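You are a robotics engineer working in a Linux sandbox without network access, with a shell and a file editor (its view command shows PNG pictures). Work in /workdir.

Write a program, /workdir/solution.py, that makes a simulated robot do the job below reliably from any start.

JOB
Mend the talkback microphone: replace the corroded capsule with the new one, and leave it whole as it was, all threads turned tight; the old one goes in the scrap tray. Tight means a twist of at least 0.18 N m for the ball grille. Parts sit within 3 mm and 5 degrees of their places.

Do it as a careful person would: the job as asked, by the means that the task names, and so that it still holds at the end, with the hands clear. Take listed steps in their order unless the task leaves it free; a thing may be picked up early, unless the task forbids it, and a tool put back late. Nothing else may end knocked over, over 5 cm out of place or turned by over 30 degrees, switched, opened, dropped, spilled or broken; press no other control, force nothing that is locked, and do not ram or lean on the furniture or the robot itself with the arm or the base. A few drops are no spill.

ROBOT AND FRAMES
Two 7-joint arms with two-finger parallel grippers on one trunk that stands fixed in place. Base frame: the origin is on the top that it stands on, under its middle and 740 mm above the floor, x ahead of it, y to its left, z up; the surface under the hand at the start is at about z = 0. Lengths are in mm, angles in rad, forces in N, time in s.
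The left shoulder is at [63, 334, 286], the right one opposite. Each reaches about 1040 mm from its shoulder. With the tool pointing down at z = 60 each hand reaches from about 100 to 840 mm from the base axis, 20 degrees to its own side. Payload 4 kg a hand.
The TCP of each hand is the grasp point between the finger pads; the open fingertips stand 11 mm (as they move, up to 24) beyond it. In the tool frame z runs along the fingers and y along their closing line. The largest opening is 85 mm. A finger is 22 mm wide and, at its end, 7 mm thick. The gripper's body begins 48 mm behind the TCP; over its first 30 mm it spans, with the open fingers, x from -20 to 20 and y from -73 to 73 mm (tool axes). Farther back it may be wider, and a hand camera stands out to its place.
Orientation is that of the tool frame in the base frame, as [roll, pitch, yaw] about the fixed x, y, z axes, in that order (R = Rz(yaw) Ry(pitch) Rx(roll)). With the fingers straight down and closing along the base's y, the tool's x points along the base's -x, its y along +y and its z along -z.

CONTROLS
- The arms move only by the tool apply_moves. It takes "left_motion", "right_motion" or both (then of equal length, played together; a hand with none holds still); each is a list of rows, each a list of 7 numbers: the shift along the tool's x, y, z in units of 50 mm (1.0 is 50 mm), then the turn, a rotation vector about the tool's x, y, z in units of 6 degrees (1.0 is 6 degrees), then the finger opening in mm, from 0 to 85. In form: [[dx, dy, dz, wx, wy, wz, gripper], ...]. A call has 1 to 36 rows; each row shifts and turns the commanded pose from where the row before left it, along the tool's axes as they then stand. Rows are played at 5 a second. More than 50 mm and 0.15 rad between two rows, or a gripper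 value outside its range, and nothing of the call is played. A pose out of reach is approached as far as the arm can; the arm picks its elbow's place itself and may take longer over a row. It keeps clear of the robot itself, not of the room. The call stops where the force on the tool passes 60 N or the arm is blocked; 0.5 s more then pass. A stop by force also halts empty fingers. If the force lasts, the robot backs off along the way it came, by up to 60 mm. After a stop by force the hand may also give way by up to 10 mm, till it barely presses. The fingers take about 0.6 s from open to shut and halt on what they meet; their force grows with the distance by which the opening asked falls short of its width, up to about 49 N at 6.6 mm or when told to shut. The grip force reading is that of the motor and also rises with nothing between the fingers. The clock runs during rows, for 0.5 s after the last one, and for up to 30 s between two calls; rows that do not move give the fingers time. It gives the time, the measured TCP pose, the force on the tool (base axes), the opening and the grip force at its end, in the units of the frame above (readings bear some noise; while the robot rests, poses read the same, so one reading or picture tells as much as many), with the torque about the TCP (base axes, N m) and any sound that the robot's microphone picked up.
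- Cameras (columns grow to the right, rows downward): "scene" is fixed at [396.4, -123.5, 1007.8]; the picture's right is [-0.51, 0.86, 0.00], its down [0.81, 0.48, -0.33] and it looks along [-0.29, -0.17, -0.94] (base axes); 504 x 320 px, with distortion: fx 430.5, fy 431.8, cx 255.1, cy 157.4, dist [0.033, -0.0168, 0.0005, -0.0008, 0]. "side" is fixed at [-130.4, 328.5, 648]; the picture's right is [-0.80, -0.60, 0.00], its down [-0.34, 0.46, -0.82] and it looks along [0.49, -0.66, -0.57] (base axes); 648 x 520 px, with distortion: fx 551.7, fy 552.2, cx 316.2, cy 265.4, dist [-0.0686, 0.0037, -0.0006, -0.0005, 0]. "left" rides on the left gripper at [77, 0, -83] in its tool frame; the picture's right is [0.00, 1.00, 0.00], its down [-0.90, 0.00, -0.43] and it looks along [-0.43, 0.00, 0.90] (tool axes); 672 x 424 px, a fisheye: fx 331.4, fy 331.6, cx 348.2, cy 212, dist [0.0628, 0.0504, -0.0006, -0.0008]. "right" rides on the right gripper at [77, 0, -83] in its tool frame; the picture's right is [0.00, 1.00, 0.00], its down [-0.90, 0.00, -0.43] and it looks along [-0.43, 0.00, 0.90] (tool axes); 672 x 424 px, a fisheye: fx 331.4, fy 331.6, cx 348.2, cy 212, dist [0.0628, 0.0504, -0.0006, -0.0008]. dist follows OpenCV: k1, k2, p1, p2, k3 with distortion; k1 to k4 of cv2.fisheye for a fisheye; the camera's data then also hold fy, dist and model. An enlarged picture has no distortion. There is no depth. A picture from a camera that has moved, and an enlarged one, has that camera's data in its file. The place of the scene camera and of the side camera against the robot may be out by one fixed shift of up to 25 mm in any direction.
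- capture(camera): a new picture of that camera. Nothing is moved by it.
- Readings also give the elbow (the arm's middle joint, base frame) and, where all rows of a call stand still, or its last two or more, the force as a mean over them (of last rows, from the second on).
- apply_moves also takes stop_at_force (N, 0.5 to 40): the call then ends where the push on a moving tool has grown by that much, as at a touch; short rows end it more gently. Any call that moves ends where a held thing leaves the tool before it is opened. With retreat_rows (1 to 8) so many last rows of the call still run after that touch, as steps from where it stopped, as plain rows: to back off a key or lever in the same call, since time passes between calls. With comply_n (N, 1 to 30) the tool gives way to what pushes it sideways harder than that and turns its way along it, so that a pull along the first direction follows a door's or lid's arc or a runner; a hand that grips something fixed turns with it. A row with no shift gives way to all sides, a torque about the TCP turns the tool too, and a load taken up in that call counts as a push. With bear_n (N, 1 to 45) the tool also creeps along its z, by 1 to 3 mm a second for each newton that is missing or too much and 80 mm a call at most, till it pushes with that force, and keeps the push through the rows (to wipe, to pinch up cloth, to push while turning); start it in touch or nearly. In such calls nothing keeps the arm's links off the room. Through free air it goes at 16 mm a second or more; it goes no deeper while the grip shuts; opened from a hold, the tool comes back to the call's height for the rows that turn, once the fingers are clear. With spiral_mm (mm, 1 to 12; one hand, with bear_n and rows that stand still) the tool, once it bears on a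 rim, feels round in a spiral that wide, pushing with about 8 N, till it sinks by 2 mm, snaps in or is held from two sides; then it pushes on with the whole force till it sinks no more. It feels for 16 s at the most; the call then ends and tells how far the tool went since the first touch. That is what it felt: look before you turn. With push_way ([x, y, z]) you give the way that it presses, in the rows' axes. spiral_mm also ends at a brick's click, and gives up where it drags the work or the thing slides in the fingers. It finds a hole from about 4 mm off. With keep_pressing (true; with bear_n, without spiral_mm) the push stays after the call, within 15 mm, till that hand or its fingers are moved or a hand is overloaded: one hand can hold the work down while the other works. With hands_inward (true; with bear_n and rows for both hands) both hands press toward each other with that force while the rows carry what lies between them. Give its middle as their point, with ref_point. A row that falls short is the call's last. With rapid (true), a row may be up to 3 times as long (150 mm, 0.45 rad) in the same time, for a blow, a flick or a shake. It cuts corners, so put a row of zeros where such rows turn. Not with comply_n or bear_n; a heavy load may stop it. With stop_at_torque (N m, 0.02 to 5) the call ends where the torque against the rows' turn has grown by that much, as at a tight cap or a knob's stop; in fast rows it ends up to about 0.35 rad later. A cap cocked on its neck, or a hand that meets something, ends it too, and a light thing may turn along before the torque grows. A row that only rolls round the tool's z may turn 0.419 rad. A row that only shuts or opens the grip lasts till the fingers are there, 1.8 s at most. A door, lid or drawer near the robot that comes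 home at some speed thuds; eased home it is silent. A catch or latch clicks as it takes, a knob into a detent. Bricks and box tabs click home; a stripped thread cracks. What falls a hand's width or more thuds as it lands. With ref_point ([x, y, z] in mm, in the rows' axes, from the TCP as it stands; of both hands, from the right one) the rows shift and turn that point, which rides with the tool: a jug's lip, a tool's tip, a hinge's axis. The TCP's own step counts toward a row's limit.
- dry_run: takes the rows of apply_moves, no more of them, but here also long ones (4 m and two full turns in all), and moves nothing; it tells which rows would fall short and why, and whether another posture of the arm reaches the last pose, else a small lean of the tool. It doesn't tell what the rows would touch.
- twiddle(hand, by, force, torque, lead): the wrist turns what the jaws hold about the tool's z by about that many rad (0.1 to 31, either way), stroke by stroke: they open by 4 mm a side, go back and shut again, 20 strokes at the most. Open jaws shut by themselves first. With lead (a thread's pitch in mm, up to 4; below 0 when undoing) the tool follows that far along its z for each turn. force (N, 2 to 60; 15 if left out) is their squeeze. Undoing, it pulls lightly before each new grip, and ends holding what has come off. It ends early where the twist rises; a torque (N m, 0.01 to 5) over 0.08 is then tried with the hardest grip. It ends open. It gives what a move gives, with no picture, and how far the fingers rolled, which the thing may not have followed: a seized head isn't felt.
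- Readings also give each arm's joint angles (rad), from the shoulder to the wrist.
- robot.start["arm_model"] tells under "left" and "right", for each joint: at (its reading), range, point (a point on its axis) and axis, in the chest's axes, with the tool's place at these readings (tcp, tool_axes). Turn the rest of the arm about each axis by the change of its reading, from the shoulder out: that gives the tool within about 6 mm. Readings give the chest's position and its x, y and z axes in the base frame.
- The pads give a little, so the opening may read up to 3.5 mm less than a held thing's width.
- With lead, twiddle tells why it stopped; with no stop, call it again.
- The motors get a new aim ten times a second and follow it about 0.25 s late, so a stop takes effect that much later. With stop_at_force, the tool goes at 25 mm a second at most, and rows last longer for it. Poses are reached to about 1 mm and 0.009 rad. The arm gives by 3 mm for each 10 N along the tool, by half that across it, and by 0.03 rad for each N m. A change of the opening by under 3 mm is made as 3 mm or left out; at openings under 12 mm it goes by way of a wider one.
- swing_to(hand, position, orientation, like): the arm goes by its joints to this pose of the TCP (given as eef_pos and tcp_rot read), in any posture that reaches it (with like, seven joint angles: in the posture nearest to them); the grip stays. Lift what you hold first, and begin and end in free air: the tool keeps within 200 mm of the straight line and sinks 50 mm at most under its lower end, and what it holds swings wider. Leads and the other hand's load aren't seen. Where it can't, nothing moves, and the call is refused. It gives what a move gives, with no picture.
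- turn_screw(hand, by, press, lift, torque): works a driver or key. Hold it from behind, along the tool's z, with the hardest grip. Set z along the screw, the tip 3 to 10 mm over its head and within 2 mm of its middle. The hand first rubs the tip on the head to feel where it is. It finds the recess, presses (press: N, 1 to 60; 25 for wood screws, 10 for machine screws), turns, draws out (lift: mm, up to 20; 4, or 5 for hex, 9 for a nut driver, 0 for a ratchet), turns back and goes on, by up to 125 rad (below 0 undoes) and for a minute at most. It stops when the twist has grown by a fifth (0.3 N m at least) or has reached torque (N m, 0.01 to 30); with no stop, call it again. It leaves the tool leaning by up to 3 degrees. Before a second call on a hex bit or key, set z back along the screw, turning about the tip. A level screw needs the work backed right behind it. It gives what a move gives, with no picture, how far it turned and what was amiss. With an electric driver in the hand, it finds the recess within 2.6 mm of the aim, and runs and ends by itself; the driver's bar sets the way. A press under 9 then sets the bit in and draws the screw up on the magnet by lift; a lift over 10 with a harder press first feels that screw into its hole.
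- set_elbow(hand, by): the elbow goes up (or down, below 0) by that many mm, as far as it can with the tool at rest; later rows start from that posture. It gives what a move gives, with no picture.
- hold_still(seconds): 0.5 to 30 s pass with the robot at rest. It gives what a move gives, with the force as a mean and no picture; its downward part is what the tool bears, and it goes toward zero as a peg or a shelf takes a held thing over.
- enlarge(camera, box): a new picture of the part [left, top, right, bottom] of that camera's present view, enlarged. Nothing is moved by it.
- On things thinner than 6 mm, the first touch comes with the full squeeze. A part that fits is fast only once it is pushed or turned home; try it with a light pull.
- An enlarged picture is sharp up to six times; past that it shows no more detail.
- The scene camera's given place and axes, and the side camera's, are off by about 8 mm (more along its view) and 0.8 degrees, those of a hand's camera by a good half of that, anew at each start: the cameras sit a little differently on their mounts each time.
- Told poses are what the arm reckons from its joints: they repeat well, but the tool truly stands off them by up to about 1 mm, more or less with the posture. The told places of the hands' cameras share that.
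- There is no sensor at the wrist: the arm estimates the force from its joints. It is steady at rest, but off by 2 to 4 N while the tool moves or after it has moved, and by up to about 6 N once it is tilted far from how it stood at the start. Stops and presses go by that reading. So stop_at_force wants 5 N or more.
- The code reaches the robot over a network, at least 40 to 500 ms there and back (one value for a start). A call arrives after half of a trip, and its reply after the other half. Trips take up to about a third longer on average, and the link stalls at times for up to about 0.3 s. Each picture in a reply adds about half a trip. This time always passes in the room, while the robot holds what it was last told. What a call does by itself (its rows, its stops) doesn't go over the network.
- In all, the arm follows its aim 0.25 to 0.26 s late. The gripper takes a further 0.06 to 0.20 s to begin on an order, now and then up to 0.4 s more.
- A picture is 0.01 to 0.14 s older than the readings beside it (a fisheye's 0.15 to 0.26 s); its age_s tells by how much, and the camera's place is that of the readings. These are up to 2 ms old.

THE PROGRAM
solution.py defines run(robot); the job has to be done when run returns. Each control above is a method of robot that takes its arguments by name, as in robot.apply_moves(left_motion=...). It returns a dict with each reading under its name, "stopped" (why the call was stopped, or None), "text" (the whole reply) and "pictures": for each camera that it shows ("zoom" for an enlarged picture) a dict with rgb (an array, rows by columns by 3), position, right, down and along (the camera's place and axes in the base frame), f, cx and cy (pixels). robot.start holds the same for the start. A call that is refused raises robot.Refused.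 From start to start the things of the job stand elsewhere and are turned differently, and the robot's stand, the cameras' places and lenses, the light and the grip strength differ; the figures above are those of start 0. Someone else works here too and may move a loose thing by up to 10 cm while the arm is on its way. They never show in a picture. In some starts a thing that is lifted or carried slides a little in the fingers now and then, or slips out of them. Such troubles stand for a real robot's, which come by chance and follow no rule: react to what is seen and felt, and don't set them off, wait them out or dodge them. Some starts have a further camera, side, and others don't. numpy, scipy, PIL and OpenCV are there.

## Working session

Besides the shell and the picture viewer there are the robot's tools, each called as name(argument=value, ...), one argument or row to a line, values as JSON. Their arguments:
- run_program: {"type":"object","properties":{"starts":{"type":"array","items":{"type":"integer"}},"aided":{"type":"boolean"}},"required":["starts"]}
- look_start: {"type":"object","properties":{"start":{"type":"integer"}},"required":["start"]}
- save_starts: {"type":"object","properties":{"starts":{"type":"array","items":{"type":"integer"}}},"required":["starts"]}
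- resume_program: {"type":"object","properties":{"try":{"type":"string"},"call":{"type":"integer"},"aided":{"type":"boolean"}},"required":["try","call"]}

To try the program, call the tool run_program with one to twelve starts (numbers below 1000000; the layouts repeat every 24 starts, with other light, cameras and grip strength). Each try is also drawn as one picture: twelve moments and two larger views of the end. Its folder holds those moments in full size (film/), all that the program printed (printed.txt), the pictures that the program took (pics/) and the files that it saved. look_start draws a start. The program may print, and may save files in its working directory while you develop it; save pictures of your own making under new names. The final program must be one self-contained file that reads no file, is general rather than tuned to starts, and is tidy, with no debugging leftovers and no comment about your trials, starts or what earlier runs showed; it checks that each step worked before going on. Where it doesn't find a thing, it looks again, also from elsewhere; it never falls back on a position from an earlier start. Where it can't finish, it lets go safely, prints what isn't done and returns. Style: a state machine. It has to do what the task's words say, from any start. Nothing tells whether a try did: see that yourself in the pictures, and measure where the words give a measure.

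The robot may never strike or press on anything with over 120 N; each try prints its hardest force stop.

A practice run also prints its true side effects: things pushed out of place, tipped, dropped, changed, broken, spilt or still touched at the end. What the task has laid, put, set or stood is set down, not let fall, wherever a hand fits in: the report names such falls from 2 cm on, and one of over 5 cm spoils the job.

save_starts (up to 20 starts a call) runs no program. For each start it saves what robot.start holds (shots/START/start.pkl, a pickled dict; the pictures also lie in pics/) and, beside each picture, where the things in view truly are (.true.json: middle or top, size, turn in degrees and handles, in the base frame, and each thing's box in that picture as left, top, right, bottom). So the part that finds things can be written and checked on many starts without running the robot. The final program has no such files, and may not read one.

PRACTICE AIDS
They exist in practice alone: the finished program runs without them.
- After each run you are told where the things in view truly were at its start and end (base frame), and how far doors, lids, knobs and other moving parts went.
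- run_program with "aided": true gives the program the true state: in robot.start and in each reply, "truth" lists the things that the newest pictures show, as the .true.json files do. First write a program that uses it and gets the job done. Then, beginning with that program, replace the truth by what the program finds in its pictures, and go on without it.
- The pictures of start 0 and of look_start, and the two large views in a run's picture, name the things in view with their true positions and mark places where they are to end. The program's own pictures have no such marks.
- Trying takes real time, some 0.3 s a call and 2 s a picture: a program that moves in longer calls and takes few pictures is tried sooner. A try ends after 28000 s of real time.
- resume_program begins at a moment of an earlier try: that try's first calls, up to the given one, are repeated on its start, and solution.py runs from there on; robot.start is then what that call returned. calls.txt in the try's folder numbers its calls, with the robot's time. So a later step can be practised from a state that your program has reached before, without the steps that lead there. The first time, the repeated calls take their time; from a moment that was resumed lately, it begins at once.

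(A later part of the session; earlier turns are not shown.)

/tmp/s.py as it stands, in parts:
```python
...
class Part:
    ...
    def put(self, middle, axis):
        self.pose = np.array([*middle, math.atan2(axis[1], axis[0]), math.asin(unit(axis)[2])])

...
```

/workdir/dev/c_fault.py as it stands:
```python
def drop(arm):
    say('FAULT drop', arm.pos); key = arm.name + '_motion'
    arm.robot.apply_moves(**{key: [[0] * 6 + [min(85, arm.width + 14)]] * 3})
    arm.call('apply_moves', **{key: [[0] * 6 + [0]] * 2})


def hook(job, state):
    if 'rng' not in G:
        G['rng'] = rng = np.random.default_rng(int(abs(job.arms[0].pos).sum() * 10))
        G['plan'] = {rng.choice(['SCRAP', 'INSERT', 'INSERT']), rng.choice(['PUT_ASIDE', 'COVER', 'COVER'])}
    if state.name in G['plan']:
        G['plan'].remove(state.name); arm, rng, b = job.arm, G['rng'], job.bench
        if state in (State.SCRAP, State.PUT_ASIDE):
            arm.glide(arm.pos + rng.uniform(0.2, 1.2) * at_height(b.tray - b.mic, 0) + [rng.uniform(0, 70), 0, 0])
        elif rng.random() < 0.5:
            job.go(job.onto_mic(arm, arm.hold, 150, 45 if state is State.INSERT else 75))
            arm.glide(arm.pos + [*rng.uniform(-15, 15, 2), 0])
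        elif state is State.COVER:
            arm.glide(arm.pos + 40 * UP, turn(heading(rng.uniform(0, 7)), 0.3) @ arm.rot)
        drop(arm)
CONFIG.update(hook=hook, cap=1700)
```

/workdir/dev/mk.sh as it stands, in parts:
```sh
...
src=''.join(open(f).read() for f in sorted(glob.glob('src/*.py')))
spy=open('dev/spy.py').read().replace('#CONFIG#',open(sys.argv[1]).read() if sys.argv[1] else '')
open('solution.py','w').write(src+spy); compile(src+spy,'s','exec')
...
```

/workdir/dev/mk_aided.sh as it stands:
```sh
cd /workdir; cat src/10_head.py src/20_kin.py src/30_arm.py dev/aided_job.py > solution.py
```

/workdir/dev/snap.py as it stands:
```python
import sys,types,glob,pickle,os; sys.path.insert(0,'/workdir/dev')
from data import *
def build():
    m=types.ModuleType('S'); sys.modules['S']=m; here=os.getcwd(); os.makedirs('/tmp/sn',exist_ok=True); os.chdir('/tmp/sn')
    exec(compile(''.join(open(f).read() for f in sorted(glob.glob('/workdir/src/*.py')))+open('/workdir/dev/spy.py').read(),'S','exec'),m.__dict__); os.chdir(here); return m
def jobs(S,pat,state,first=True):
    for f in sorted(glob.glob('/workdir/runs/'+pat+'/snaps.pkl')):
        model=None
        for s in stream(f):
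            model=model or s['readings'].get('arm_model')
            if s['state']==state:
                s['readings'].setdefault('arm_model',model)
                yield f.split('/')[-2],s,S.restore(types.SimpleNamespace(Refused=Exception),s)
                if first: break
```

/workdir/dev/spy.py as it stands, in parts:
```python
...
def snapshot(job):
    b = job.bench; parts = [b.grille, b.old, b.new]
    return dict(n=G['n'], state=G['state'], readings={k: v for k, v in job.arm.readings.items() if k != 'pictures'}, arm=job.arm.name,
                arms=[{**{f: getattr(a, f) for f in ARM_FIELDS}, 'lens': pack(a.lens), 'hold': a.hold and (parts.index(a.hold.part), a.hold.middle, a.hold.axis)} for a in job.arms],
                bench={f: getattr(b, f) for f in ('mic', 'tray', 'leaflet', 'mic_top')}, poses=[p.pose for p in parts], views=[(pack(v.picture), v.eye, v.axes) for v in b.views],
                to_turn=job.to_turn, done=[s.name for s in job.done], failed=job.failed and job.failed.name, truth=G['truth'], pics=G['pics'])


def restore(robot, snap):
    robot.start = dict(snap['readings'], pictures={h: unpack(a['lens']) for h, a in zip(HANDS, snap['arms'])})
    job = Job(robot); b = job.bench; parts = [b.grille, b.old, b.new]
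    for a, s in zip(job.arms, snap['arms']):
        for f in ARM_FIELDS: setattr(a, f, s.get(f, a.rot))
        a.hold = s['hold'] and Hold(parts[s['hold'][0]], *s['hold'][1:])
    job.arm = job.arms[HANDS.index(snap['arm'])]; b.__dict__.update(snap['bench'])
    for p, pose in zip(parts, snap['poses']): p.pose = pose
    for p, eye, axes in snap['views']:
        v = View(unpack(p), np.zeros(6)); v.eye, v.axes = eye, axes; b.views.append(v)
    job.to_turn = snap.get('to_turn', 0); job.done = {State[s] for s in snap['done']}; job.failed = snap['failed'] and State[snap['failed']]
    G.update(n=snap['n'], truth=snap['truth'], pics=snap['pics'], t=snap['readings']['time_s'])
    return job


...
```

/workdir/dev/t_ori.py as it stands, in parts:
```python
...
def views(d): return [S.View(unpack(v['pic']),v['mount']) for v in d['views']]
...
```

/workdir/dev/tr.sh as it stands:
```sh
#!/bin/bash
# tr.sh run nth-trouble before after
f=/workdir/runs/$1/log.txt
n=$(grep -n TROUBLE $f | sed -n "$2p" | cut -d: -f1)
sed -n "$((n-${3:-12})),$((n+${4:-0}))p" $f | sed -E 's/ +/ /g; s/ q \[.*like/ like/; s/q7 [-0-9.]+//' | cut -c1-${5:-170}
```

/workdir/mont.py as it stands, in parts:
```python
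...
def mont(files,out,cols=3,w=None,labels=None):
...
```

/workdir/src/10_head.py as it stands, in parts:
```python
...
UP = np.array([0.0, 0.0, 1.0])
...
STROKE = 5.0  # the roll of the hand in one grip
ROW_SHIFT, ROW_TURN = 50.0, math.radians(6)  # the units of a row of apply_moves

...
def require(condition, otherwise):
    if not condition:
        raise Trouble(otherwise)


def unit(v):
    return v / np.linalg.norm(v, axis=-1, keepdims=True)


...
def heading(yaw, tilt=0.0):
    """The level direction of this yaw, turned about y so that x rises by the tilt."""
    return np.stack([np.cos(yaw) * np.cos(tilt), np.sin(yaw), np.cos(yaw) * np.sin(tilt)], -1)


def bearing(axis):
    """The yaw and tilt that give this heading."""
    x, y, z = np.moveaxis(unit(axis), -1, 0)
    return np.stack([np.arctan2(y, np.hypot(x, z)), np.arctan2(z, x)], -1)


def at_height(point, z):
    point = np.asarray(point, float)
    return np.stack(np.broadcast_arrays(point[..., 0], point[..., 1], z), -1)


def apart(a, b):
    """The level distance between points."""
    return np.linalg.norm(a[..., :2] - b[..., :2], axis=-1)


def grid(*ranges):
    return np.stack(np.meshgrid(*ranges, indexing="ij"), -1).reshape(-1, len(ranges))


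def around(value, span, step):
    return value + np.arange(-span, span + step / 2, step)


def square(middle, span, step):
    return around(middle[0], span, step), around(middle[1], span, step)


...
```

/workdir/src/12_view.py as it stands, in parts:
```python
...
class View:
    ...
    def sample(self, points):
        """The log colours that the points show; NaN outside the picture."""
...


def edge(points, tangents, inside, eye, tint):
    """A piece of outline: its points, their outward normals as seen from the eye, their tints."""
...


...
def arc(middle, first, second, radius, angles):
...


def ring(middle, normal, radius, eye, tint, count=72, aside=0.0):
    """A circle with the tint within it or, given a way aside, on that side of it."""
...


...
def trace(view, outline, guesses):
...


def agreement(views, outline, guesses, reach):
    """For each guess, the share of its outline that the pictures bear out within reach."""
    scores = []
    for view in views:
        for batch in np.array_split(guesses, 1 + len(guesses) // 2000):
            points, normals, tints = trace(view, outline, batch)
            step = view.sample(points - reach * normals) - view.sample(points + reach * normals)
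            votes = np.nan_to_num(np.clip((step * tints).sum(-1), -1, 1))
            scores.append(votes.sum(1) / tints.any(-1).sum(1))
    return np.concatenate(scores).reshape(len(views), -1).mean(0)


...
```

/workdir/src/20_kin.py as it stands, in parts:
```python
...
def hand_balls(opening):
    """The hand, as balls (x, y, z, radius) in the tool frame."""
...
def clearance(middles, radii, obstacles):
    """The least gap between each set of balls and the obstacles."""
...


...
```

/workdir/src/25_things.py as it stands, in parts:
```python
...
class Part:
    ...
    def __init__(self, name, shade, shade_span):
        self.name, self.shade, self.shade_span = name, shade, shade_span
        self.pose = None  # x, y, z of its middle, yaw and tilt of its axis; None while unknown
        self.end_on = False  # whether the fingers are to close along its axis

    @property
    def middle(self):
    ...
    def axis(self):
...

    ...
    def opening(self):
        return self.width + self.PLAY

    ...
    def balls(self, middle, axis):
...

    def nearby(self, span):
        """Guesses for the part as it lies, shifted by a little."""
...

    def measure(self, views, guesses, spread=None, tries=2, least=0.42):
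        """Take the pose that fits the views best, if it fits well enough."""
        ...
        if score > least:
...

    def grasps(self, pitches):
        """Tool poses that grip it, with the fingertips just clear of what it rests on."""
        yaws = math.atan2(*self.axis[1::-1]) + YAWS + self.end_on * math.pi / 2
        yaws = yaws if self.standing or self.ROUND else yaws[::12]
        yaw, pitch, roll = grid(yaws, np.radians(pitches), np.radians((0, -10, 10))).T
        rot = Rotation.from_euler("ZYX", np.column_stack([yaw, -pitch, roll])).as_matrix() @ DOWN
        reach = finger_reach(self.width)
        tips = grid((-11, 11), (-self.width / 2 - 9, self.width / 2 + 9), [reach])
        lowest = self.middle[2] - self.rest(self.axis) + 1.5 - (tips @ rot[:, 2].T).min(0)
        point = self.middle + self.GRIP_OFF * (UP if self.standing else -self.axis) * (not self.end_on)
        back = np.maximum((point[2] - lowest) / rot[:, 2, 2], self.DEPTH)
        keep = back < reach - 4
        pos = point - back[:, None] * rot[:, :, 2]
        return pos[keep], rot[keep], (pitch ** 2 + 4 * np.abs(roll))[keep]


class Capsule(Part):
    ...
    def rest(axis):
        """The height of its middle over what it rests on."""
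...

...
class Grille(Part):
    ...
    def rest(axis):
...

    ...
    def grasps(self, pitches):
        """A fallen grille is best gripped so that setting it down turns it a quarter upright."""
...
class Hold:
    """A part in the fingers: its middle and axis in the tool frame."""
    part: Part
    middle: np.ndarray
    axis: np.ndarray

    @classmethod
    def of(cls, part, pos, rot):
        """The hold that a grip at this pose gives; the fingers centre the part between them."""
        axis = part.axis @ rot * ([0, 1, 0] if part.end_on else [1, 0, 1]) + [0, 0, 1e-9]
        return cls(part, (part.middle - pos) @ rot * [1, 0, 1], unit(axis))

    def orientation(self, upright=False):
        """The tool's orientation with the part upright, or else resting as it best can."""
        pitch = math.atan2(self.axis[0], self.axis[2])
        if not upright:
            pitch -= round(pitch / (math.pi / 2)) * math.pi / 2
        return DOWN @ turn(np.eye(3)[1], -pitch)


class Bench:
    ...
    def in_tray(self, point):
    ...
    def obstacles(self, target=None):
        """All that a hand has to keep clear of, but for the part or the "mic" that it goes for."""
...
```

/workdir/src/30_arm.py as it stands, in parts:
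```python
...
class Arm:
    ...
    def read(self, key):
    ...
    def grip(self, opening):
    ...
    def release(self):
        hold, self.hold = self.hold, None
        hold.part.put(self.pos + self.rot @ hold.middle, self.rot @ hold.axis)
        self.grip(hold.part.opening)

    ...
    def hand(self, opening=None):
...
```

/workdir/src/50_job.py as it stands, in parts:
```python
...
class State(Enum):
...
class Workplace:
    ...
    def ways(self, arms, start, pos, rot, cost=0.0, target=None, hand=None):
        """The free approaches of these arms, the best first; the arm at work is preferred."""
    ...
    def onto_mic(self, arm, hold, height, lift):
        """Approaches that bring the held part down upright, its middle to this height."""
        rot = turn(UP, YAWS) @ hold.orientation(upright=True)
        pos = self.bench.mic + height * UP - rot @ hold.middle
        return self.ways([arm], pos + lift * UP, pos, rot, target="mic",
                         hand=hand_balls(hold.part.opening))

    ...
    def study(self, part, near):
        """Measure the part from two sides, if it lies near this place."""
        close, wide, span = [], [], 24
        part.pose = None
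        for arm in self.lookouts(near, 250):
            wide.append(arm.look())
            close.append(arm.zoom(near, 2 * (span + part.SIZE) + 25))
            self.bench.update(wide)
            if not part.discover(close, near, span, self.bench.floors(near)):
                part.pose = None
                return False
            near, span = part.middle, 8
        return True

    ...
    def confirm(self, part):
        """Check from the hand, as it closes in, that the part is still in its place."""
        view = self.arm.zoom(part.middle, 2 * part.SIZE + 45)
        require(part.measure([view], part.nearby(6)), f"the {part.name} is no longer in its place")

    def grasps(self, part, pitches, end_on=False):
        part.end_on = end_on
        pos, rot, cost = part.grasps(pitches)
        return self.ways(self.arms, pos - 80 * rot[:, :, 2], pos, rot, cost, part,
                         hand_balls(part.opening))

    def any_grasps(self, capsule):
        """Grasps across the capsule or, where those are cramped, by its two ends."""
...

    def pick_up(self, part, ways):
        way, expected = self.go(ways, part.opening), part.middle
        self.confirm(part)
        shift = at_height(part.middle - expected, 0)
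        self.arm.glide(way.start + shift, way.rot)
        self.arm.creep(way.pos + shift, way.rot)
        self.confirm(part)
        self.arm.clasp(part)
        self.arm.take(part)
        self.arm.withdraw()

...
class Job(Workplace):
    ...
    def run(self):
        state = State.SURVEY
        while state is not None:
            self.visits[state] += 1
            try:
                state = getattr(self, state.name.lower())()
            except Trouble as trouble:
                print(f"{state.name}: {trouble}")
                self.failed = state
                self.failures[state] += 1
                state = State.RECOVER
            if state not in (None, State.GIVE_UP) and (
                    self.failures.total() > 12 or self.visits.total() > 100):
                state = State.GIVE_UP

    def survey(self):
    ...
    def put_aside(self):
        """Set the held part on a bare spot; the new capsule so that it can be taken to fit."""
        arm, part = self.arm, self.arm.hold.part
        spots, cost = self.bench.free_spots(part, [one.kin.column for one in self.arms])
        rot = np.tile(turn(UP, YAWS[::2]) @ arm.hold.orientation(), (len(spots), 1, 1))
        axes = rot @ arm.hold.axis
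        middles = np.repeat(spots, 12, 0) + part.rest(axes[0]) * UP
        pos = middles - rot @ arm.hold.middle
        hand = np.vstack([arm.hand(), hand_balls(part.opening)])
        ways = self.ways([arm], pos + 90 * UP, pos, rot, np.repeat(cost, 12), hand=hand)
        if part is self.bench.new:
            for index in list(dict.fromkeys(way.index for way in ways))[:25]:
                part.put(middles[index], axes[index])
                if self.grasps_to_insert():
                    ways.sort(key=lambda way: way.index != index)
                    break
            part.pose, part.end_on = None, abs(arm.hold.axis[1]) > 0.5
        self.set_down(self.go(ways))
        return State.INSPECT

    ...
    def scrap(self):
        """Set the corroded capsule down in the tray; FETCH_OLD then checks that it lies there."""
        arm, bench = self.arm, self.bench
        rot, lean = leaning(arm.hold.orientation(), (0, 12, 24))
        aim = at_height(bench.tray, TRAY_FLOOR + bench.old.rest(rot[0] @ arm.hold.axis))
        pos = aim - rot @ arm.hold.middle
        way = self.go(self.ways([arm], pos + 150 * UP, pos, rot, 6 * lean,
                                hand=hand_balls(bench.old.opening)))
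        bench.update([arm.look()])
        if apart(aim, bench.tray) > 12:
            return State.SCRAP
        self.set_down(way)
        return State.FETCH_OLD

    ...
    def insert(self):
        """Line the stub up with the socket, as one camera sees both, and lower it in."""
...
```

```bash
cd /workdir; grep -h -B1 "no longer in its place" runs/02[0-7]*/log.txt | grep "fit measure" | sed -E 's/.*fit measure ([a-z]*)_outline.*score ([-0-9.]+).*/\1 \2/' | sort | tr '\n' ';'; echo; for r in 74 76; do grep -n "TROUBLE\|FAULT" runs/027_start$r/log.txt | cut -c1-100 | head -20; done; dev/tr.sh 027_start74 3 14 0 150
```

```text
capsule 0.04;capsule 0.06;capsule 0.06;capsule 0.07;capsule 0.10;capsule 0.10;capsule 0.13;capsule 0.20;capsule 0.22;capsule 0.22;capsule 0.22;capsule 0.22;capsule 0.22;capsule 0.23;capsule 0.23;capsule 0.23;capsule 0.23;capsule 0.23;capsule 0.23;capsule 0.24;capsule 0.24;capsule 0.24;capsule 0.24;capsule 0.24;capsule 0.24;capsule 0.25;capsule 0.25;capsule 0.25;capsule 0.25;capsule 0.26;capsule 0.26;capsule 0.26;capsule 0.26;capsule 0.26;capsule 0.26;capsule 0.27;capsule 0.27;capsule 0.27;capsule 0.28;capsule 0.28;capsule 0.28;capsule 0.28;capsule 0.29;capsule 0.29;capsule 0.29;capsule 0.29;capsule 0.29;capsule 0.30;capsule 0.30;capsule 0.30;capsule 0.30;capsule 0.30;capsule 0.31;capsule 0.31;capsule 0.31;capsule 0.31;capsule 0.31;capsule 0.31;capsule 0.31;capsule 0.31;capsule 0.31;capsule 0.31;capsule 0.31;capsule 0.31;capsule 0.31;capsule 0.31;capsule 0.32;capsule 0.32;capsule 0.33;capsule 0.33;capsule 0.33;capsule 0.33;capsule 0.33;capsule 0.33;capsule 0.33;capsule 0.34;capsule 0.34;capsule 0.34;capsule 0.34;capsule 0.34;capsule 0.35;capsule 0.35;capsule 0.35;capsule 0.35;capsule 0.36;capsule 0.36;capsule 0.36;capsule 0.36;capsule 0.36;capsule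 0.36;capsule 0.36;capsule 0.36;capsule 0.37;capsule 0.38;capsule 0.38;capsule 0.38;capsule 0.38;capsule 0.39;capsule 0.39;capsule 0.39;capsule 0.39;capsule 0.39;capsule 0.39;capsule 0.39;capsule 0.39;capsule 0.39;capsule 0.39;capsule 0.40;capsule 0.40;capsule 0.40;capsule 0.40;capsule 0.40;capsule 0.40;capsule 0.40;capsule 0.40;capsule 0.40;capsule 0.41;capsule 0.41;capsule 0.42;capsule 0.42;grille -0.00;grille -0.03;grille -0.05;grille 0.08;grille 0.27;grille 0.29;grille 0.33;grille 0.39;grille 0.41;grille 0.41;
252:  423.2 #246 FAULT drop [293.6 510.4 107.5]
257:  426.4 #248 TROUBLE the left hand has lost its load
292:  497.8 #286 TROUBLE no free way leads there
331:  575.2 #329 TROUBLE no free way leads there
377:  673.8 #379 TROUBLE no free way leads there
413:  748.9 #418 TROUBLE no free way leads there
450:  825.5 #458 TROUBLE no free way leads there
486:  901.0 #497 TROUBLE no free way leads there
526:  986.3 #541 TROUBLE no free way leads there
566: 1068.3 #585 TROUBLE no free way leads there
603: 1144.8 #625 TROUBLE no free way leads there
639: 1217.8 #664 TROUBLE no free way leads there
678: 1301.2 #707 TROUBLE no free way leads there
712: 1368.3 #744 TROUBLE no free way leads there
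131:  223.5 #130 FAULT drop [258.5  58.1 235.3]
137:  226.2 #132 TROUBLE the right hand has lost its load
201:  327.6 #201 FAULT drop [304.1  29.9 233.1]
206:  330.5 #203 TROUBLE the right hand has lost its load
265:  448.1 #269 TROUBLE the corroded capsule is no longer in its place
299:  511.1 #310 TROUBLE the corroded capsule is no longer in its place
328:  564.5 #344 TROUBLE no free way leads there
361:  634.7 #381 TROUBLE no free way leads there
397:  704.6 #420 TROUBLE no free way leads there
433:  777.4 #459 TROUBLE no free way leads there
468:  846.4 #497 TROUBLE no free way leads there
785: 1366.1 #793 TROUBLE the ball grille is not in sight
925: 1636.0 #937 TROUBLE the ball grille is not in sight
1078: 1943.7 #1091 TROUBLE the ball grille is not in sight
1147: 2082.5 #1169 TROUBLE the ball grille is no longer in its place
 544.4 #315 go park 568 [('r', 1.9), ('r', 1.9), ('r', 1.9)]
 550.6 #316 r swing -> [439.7 68.2 349. ] F [-0.1 -1. -0.5] Tz -0.33 w 85.2 like 0.01 
 553.3 #317 r swing -> [ 493.9 -234.5 355.9] F [-0.4 0.6 0.7] Tz -0.11 w 85.2 like 0.0 
 556.6 #318 r swing -> [ 129.9 -679.2 430. ] F [-0.3 -0.4 0.1] Tz -0.09 w 85.2 like 0.01 
 559.7 #319 l swing -> [267.2 428.6 249.6] F [ 1.1 0.3 -0.1] Tz 0.08 w 85.2 like 0.04 
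 562.1 #323 fit <genexpr> tray_outline [66] [ -99.65 -348.23 -2.1 ] score 0.27 cpu 0.7
 562.1 #323 fit measure capsule_outline [67] [261.89 433.06 25.5 -1.21 -0. ] score 0.84 cpu 0.8
 562.1 #323 go lookouts 1636 [('l', 0.3), ('l', 0.4), ('l', 0.4)]
 568.5 #324 l swing -> [267.5 428.8 250.1] F [ 0.7 0.2 -1.8] Tz 0.07 w 85.2 like 0.02 
 572.8 #325 l swing -> [267.4 429.1 249.7] F [2.1 1. 0.2] Tz 0.02 w 85.2 like 0.03 
 575.2 #329 fit <genexpr> tray_outline [66] [ -99.65 -348.23 -2.1 ] score 0.27 cpu 0.7
 575.2 #329 fit <genexpr> tray_outline [68] [221.97 59.31 -1.54] score 0.51 cpu 0.7
 575.2 #329 fit measure capsule_outline [67, 69] [264.31 430.12 11.5 -1.2 -0. ] score 0.92 cpu 0.2
 575.2 #329 go pick_up 0 []
 575.2 #329 TROUBLE no free way leads there
```

```bash
cd /workdir; grep -B1 "no longer in its place" runs/02[1-7]*/log.txt | grep "fit measure" | sed -E 's/runs.([0-9]*)_start([0-9]*).*fit measure ([a-z]*)_outline.*score ([-0-9.]+).*/\1:\2 \3 \4/' | tr '\n' ';'; cat > /tmp/a.py <<'E'
import sys; sys.path.insert(0,'/workdir/dev')
from snap import *
S=build(); ims=[]
for pat,state,k in (('027_start74','FETCH_NEW',3),('027_start76','FETCH_OLD',3)):
    for i,(n,s,job) in enumerate(jobs(S,pat,'RECOVER',first=False)):
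        if i==k+(pat[-1]=='6'):
            b=job.bench; part=b.new if state=='FETCH_NEW' else b.old; print(n,s['n'],part.pose,b.leaflet)
            c=part.middle; xs,ys=S.square(c,110,.5); P=S.at_height(S.grid(xs,ys),7).reshape(len(xs),len(ys),3)
            w=b.views[-1]; im=np.exp(w.sample(P)[...,:3])[...,::-1]-12; im=np.ascontiguousarray(np.nan_to_num(im).clip(0,255).astype(np.uint8))
            d=np.min([o(P) for o in b.obstacles(part)],0); im[np.abs(d)<.4]=(0,255,0); ims.append(im)
mont(ims,'v/a.png',2,500)
E
python /tmp/a.py
```

```text
021:69 capsule 0.22;021:70 capsule 0.29;021:73 grille -0.00;025:53 grille -0.05;025:56 capsule 0.06;025:65 grille 0.08;025:78 capsule 0.10;025:88 grille -0.03;025:90 capsule 0.07;025:91 capsule 0.04;027:68 grille 0.33;027:71 grille 0.41;027:71 grille 0.39;027:76 capsule 0.22;027:76 capsule 0.31;027:76 grille 0.29;027:77 grille 0.41;027:82 grille 0.27;027_start74 379 [264.16 430.02  11.5   -1.2    0.  ] [342.51 307.76  -0.01]
027_start76 344 [337.79  69.12  11.5   -2.96  -0.  ] [354.44 219.55  -0.02]
```

View /workdir/v/a.png

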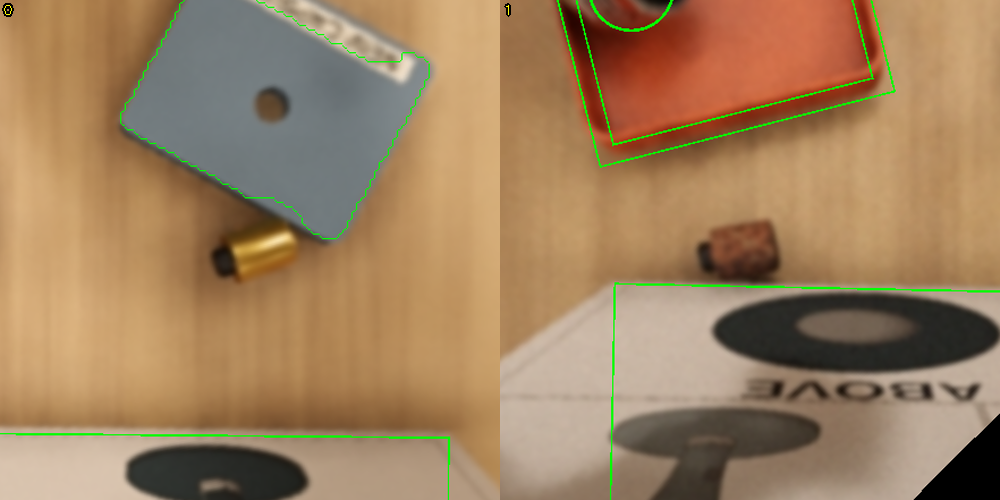

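```bash
cd /workdir; cat > dev/t_cramp.py <<'E'
import sys,time,math; sys.path.insert(0,'/workdir/dev')
from snap import *
S=build(); rng=np.random.default_rng(1); out=[]; t0=time.time()
which=sys.argv[1]
for pat in ('025_start53','025_start56','025_start60','025_start65'):
    for n,s,job in jobs(S,pat,'INSERT' if which!='grille' else 'COVER'):
        b=job.bench; part=getattr(b,which)
        for a in job.arms: a.hold=None
        part.pose=None; obs=b.obstacles(); res=''
        while len(res)<14:
            c=b.mic+[rng.uniform(-120,150),rng.uniform(-300,300),0]; ax=S.heading(rng.uniform(0,7))
            if which=='grille' and rng.random()<.4: ax=-S.UP
            c[2]=part.rest(ax)+4*b.in_tray(c)
            if which=='old' and b.in_tray(c): continue
            B=part.balls(c,ax); gap=min((o(B[:,:3])-B[:,3]).min() for o in obs)
            if which=='grille':
                gap=min(gap,min((o(B[:1,:3]-[0,0,15])-21).min() for o in obs))
            if not -2.5<gap<0: continue
            part.put(c,ax); ways=job.any_grasps(part) if which!='grille' or hasattr(part,'styles') else job.grasps(part,(-60,-55,-50,*range(-40,41,10)))
            k=int(np.argmin([(o(B[:,:3])-B[:,3]).min() for o in obs]))
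            res+='.' if ways else ('L' if k==0 else 'M' if k<3 else 'C' if k==len(obs)-1 else 'T' if k==len(obs)-2 else 'o'); part.pose=None
        out.append(res)
print(which,out,f'{(time.time()-t0)/56:.1f}s')
E
python dev/t_cramp.py new 2>&1 | tail -3 & python dev/t_cramp.py grille 2>&1 | tail -3; wait
```

```text
new ['.oTLC.C..CCCCC', '..LM.TLM..oCC.', 'LMTL..CTT.LC.C', 'LC.MT.C...MCT.'] 0.5s
grille ['..............', '..............', '..............', '..............'] 0.7s
```

```bash
cd /workdir; cat > /tmp/e.py <<'E'
import sys; sys.path.insert(0,'/workdir/dev'); from ed import *
sub('src/25_things.py',
('''        self.end_on = False  # whether the fingers are to close along its axis
''','''        self.end_on = False  # whether the fingers are to close along its axis
        self.cramped = False  # whether they are to open but little and may grip off its middle
'''),
('return self.width + self.PLAY','return self.width + (6 if self.cramped else self.PLAY)'),
('''        yaw, pitch, roll = grid(yaws, np.radians(pitches), np.radians((0, -10, 10))).T
''','''        offsets = [0, -4, 4, -8, 8, -13, 13] if self.cramped else [0]
        yaw, pitch, roll, offset = grid(yaws, np.radians(pitches), np.radians((0, -10, 10)), offsets).T
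'''),
('''        back = np.maximum((point[2] - lowest) / rot[:, 2, 2], self.DEPTH)
        keep = back < reach - 4
        pos = point - back[:, None] * rot[:, :, 2]
        return pos[keep], rot[keep], (pitch ** 2 + 4 * np.abs(roll))[keep]
''','''        back = np.maximum((point[2] - lowest) / rot[:, 2, 2], self.DEPTH)
        point = point + offset[:, None] * heading(yaw)
        keep = (back < reach - 4) & (apart(point, self.middle) < 9)
        pos = point - back[:, None] * rot[:, :, 2]
        return pos[keep], rot[keep], (pitch ** 2 + 4 * np.abs(roll) + np.abs(offset) / 8)[keep]
'''))
cut('src/50_job.py','    def grasps(self, part, pitches','    def pick_up','''    def grasps(self, part, pitches, end_on=False, cramped=False):
        part.end_on, part.cramped = end_on, cramped
        pos, rot, cost = part.grasps(pitches)
        return self.ways(self.arms, pos - 80 * rot[:, :, 2], pos, rot,
                         cost + 2 * end_on + 3 * cramped, part, hand_balls(part.opening))

    def any_grasps(self, capsule):
        """The best of the grasps across the capsule or by its ends, with much room or little."""
        inverted = capsule is self.bench.new and capsule.axis[2] > 0.7
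        pitches = (-50, -55) if inverted else range(-40, 41, 10)
        choices = [(self.grasps(capsule, pitches, end_on, cramped), end_on, cramped)
                   for end_on in [False, True][:2 - capsule.standing] for cramped in (False, True)]
        ways, capsule.end_on, capsule.cramped = min(
            choices, key=lambda choice: choice[0][0].score if choice[0] else math.inf)
        return ways

''')
E
python /tmp/e.py; python dev/t_cramp.py new 2>&1 | tail -3
```

```text
new ['............C.', '...M...M......', 'LMTL...T...C..', 'L.........MCT.'] 0.9s
```

```bash
cd /workdir; cat > /tmp/e.py <<'E'
import sys; sys.path.insert(0,'/workdir/dev'); from ed import *
sub('src/25_things.py',
('''    """A part in the fingers: its middle and axis in the tool frame."""
    part: Part
    middle: np.ndarray
    axis: np.ndarray
''','''    """A part in the fingers: its middle and axis in the tool frame, the opening that frees it."""
    part: Part
    middle: np.ndarray
    axis: np.ndarray
    opening: float
'''),('unit(axis))\n\n    def orientation','unit(axis), part.opening)\n\n    def orientation'))
sub('src/30_arm.py',('self.grip(hold.part.opening)','self.grip(hold.opening)'))
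sub('src/50_job.py',('hand=hand_balls(hold.part.opening))','hand=hand_balls(hold.opening))'),
('hand = np.vstack([arm.hand(), hand_balls(part.opening)])','hand = np.vstack([arm.hand(), hand_balls(arm.hold.opening)])'),
('part.pose, part.end_on = None, abs(arm.hold.axis[1]) > 0.5','part.pose = None'),
('hand=hand_balls(bench.old.opening)))','hand=hand_balls(arm.hold.opening)))'),
('''        require(part.measure([view], part.nearby(6)), f"the {part.name} is no longer in its place")
''','''        require(part.measure([view], part.nearby(6), least=0.35),
                f"the {part.name} is no longer in its place")
'''))
sub('dev/spy.py',("a.hold.middle, a.hold.axis)}","a.hold.middle, a.hold.axis, a.hold.opening)}"),("*s['hold'][1:])","*(*s['hold'][1:], parts[s['hold'][0]].opening)[:3])"))
E
python /tmp/e.py; grep -n "truth corroded\|STATE SCRAP\|FAULT\|STATE FETCH_OLD" runs/027_start68/log.txt runs/027_start77/log.txt | sed -E 's/ +/ /g; s/runs.027_//' | cut -c1-110 | tail -32
```

```text
start68/log.txt:179: 286.4 #171 truth corroded capsule [307.0, -51.0, 12.0] 57.0 90
start68/log.txt:194: 312.8 #191 STATE FETCH_OLD mic [255.04 249.41 0. ]
start68/log.txt:232: 390.7 #232 truth corroded capsule [317.0, -60.0, 89.0] 57.0 90
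start68/log.txt:233: 390.7 #232 STATE SCRAP mic [255.04 249.41 0. ]
start68/log.txt:236: 393.5 #233 truth corroded capsule [240.0, 42.0, 166.0] 120.0 90
start68/log.txt:237: 394.6 #234 truth corroded capsule [240.0, 42.0, 165.0] 120.0 90
start68/log.txt:240: 401.4 #236 truth corroded capsule [239.0, 42.0, 34.0] 120.0 90
start68/log.txt:242: 405.9 #237 truth corroded capsule [239.0, 42.0, 16.0] 120.0 90
start68/log.txt:244: 407.2 #238 truth corroded capsule [236.0, 47.0, 16.0] 120.0 90
start68/log.txt:246: 410.0 #239 STATE FETCH_OLD mic [255.04 249.41 0. ]
start68/log.txt:400: 632.6 #382 FAULT drop [257.1 240.8 231.5]
start77/log.txt:159: 275.5 #153 truth corroded capsule [255.0, 250.0, 146.0] -90.0 0
start77/log.txt:179: 306.1 #177 truth corroded capsule [255.0, 250.0, 153.0] -90.0 0
start77/log.txt:181: 307.7 #178 truth corroded capsule [254.0, 250.0, 217.0] -90.0 0
start77/log.txt:183: 308.6 #179 truth corroded capsule [254.0, 250.0, 216.0] -90.0 0
start77/log.txt:184: 308.6 #179 STATE SCRAP mic [255.56 250.27 0. ]
start77/log.txt:186: 310.3 #180 truth corroded capsule [295.0, 109.0, 217.0] -90.0 0
start77/log.txt:187: 310.3 #180 FAULT drop [296.1 108.6 234.3]
start77/log.txt:189: 311.8 #181 truth corroded capsule [323.0, 148.0, 12.0] 11.0 90
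start77/log.txt:192: 313.3 #182 truth corroded capsule [305.0, 145.0, 12.0] 11.0 90
start77/log.txt:207: 341.1 #202 STATE FETCH_OLD mic [255.45 250.43 0. ]
start77/log.txt:231: 392.0 #228 truth corroded capsule [305.0, 144.0, 11.0] 12.0 90
start77/log.txt:233: 393.9 #229 truth corroded capsule [305.0, 145.0, 92.0] 12.0 90
start77/log.txt:234: 393.9 #229 STATE SCRAP mic [255.45 250.43 0. ]
start77/log.txt:237: 396.2 #230 truth corroded capsule [235.0, 59.0, 166.0] 29.0 90
start77/log.txt:238: 397.3 #231 truth corroded capsule [235.0, 60.0, 166.0] 29.0 90
start77/log.txt:241: 404.4 #233 truth corroded capsule [234.0, 60.0, 33.0] 30.0 90
start77/log.txt:243: 409.0 #234 truth corroded capsule [235.0, 60.0, 15.0] 30.0 90
start77/log.txt:245: 410.4 #235 truth corroded capsule [235.0, 60.0, 16.0] 30.0 90
start77/log.txt:247: 413.3 #236 STATE FETCH_OLD mic [255.45 250.43 0. ]
start77/log.txt:393: 652.5 #376 FAULT drop [318.7 -59.4 154.5]
start77/log.txt:396: 654.0 #377 truth corroded capsule [233.0, 64.0, 16.0] 30.0 90
```

```bash
cd /workdir; cat src/*.py > /tmp/all.py; awk 'length>100 {print FILENAME": "FNR": "length}' src/*.py | wc -l; awk 'length>100 {print FILENAME":"FNR": "$0}' src/*.py; python -m pyflakes /tmp/all.py 2>&1 | head; python - <<'E'
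import re,ast
s=open('/tmp/all.py').read()
names=set()
for n in ast.walk(ast.parse(s)):
    if isinstance(n,(ast.FunctionDef,ast.ClassDef)): names.add(n.name)
    if isinstance(n,ast.Name) and isinstance(n.ctx,ast.Store): names.add(n.id)
    if isinstance(n,ast.Attribute) and isinstance(n.ctx,ast.Store): names.add(n.attr)
    if isinstance(n,ast.alias): names.add(n.asname or n.name)
print([n for n in names if len(re.findall(r'\b'+n+r'\b',s))<2])
E
```

```text
14
src/12_view.py:65:     circle = arc(middle, first, np.cross(normal, first), radius, np.arange(count) * math.tau / count)
src/12_view.py:72:     return ring(middle + share * line, unit(line), (radius * np.sqrt(1 - share))[:, None], eye, tint)
src/12_view.py:77:     return edge(start[:, None] + np.linspace(0.1, 0.9, count)[:, None] * line, line, inside, eye, tint)
src/12_view.py:117:             points, normals, tints = trace(view, outline, np.vstack([best, best + np.diag(spread) / 1e3]))
src/25_things.py:60:         yaw, pitch, roll, offset = grid(yaws, np.radians(pitches), np.radians((0, -10, 10)), offsets).T
src/25_things.py:65:         point = self.middle + self.GRIP_OFF * (UP if self.standing else -self.axis) * (not self.end_on)
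src/25_things.py:130:         return pos, rot, cost + 6 * quarters + 40 * np.minimum(np.abs(across), 0.4) + 5 * (1 - along)
src/25_things.py:205:         """The bench from above: red less green, green less blue, green and busyness, over wood's."""
src/25_things.py:213:         """Where the wide views may show the part, by its colour and outline; the likeliest first."""
src/30_arm.py:95:         rows = [[*map(float, row), self.opening] for row in rows / np.repeat([ROW_SHIFT, ROW_TURN], 3)]
src/30_arm.py:105:         count = max(1, math.ceil(np.linalg.norm(shift) / step), math.ceil(np.linalg.norm(twist) / 0.12))
src/30_arm.py:191:         return np.minimum(clearance(middles, radii, fixed), clearance(middles[:, 9:], radii[9:], own))
src/50_job.py:431:                 onward[way.arm, tilt] = np.reshape([[end.score, *end.posture] for end in ends], (-1, 8))
src/50_job.py:504:         slid = arm.pos + grid(around(x, 8, 0.5), around(0, 0.5, 0.5), around(z + 3, 9, 0.5)) @ arm.rot.T
python3.13: No module named pyflakes
['put_aside', 'unscrew', 'tighten', 'fetch_old', 'survey', 'fetch_new', 'give_up', 'insert', 'calibrate', 'inspect', 'fetch_grille', 'recover']
```

```bash
cd /workdir; cat > /tmp/e.py <<'E'
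import sys; sys.path.insert(0,'/workdir/dev'); from ed import *
sub('src/12_view.py',
('''    circle = arc(middle, first, np.cross(normal, first), radius, np.arange(count) * math.tau / count)
    return [edge(*circle, middle + aside, eye, tint)]
''','''    angles = np.arange(count) * math.tau / count
    circle = arc(middle, first, np.cross(normal, first), radius, angles)
    return [edge(*circle, middle + aside, eye, tint)]
'''),
('''    return ring(middle + share * line, unit(line), (radius * np.sqrt(1 - share))[:, None], eye, tint)
''','''    seen_radius = radius * np.sqrt(1 - share)
    return ring(middle + share * line, unit(line), seen_radius[:, None], eye, tint)
'''),
('''    return edge(start[:, None] + np.linspace(0.1, 0.9, count)[:, None] * line, line, inside, eye, tint)
''','''    points = start[:, None] + np.linspace(0.1, 0.9, count)[:, None] * line
    return edge(points, line, inside, eye, tint)
'''),
('''        for view in views:
            points, normals, tints = trace(view, outline, np.vstack([best, best + np.diag(spread) / 1e3]))
''','''        varied = np.vstack([best, best + np.diag(spread) / 1e3])
        for view in views:
            points, normals, tints = trace(view, outline, varied)
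'''))
sub('src/25_things.py',
('''        offsets = [0, -4, 4, -8, 8, -13, 13] if self.cramped else [0]
        yaw, pitch, roll, offset = grid(yaws, np.radians(pitches), np.radians((0, -10, 10)), offsets).T
''','''        rolls, offsets = np.radians((0, -10, 10)), (-13, -8, -4, 0, 4, 8, 13) if self.cramped else 0
        yaw, pitch, roll, offset = grid(yaws, np.radians(pitches), rolls, offsets).T
'''),
('''        point = self.middle + self.GRIP_OFF * (UP if self.standing else -self.axis) * (not self.end_on)
''','''        toward_top = UP if self.standing else -self.axis
        point = self.middle + (0 if self.end_on else self.GRIP_OFF) * toward_top
'''),
('''        return pos, rot, cost + 6 * quarters + 40 * np.minimum(np.abs(across), 0.4) + 5 * (1 - along)
''','''        askew = np.minimum(np.abs(across), 0.4)
        return pos, rot, cost + 6 * quarters + 40 * askew + 5 * (1 - along)
'''),
('''"""The bench from above: red less green, green less blue, green and busyness, over wood's."""''',
 '''"""A map of how far redness, yellowness, brightness and busyness exceed those of wood."""'''),
('''"""Where the wide views may show the part, by its colour and outline; the likeliest first."""''',
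 '''"""Where the wide views may show the part, by colour and outline; the likeliest first."""'''))
sub('src/30_arm.py',
('''        rows = [[*map(float, row), self.opening] for row in rows / np.repeat([ROW_SHIFT, ROW_TURN], 3)]
''','''        rows = [[*row, self.opening] for row in (rows / ROW_UNITS).tolist()]
'''),
('''        count = max(1, math.ceil(np.linalg.norm(shift) / step), math.ceil(np.linalg.norm(twist) / 0.12))
''','''        count = math.ceil(max(1, np.linalg.norm(shift) / step, np.linalg.norm(twist) / 0.12))
'''),
('''        return np.minimum(clearance(middles, radii, fixed), clearance(middles[:, 9:], radii[9:], own))
''','''        return np.minimum(clearance(middles, radii, fixed),
                          clearance(middles[:, 9:], radii[9:], own))
'''))
sub('src/10_head.py',('ROW_SHIFT, ROW_TURN = 50.0, math.radians(6)  # the units of a row of apply_moves','ROW_UNITS = np.repeat([50.0, math.radians(6)], 3)  # of the shifts and turns of apply_moves'))
sub('src/50_job.py',
('''                onward[way.arm, tilt] = np.reshape([[end.score, *end.posture] for end in ends], (-1, 8))
            ends = onward[way.arm, tilt]
''','''                onward[way.arm, tilt] = np.array([[end.score, *end.posture] for end in ends])
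            ends = onward[way.arm, tilt].reshape(-1, 8)
'''),
('''        slid = arm.pos + grid(around(x, 8, 0.5), around(0, 0.5, 0.5), around(z + 3, 9, 0.5)) @ arm.rot.T
        guesses = np.column_stack([slid, np.tile(bearing(-UP), (len(slid), 1))])
''','''        slid = grid(around(x, 8, 0.5), around(0, 0.5, 0.5), around(z + 3, 9, 0.5)) @ arm.rot.T
        guesses = np.column_stack([arm.pos + slid, np.tile(bearing(-UP), (len(slid), 1))])
'''),
('''            if state not in (None, State.GIVE_UP) and (
                    self.failures.total() > 12 or self.visits.total() > 100):
                state = State.GIVE_UP
''','''            spent = self.failures[self.failed] > 6 or self.visits.total() > 120
            if spent and state not in (None, State.GIVE_UP):
                state = State.GIVE_UP
'''))
E
python /tmp/e.py; awk 'length>100 {print FILENAME":"FNR": "$0}' src/*.py; python dev/t_cramp.py old 2>&1 | tail -3; dev/mk.sh dev/c_fault.py
```

```text
old ['...........C..', '..M..M.....M..', 'L.....C..L.L..', '....MC..CMC.CL'] 0.8s
```

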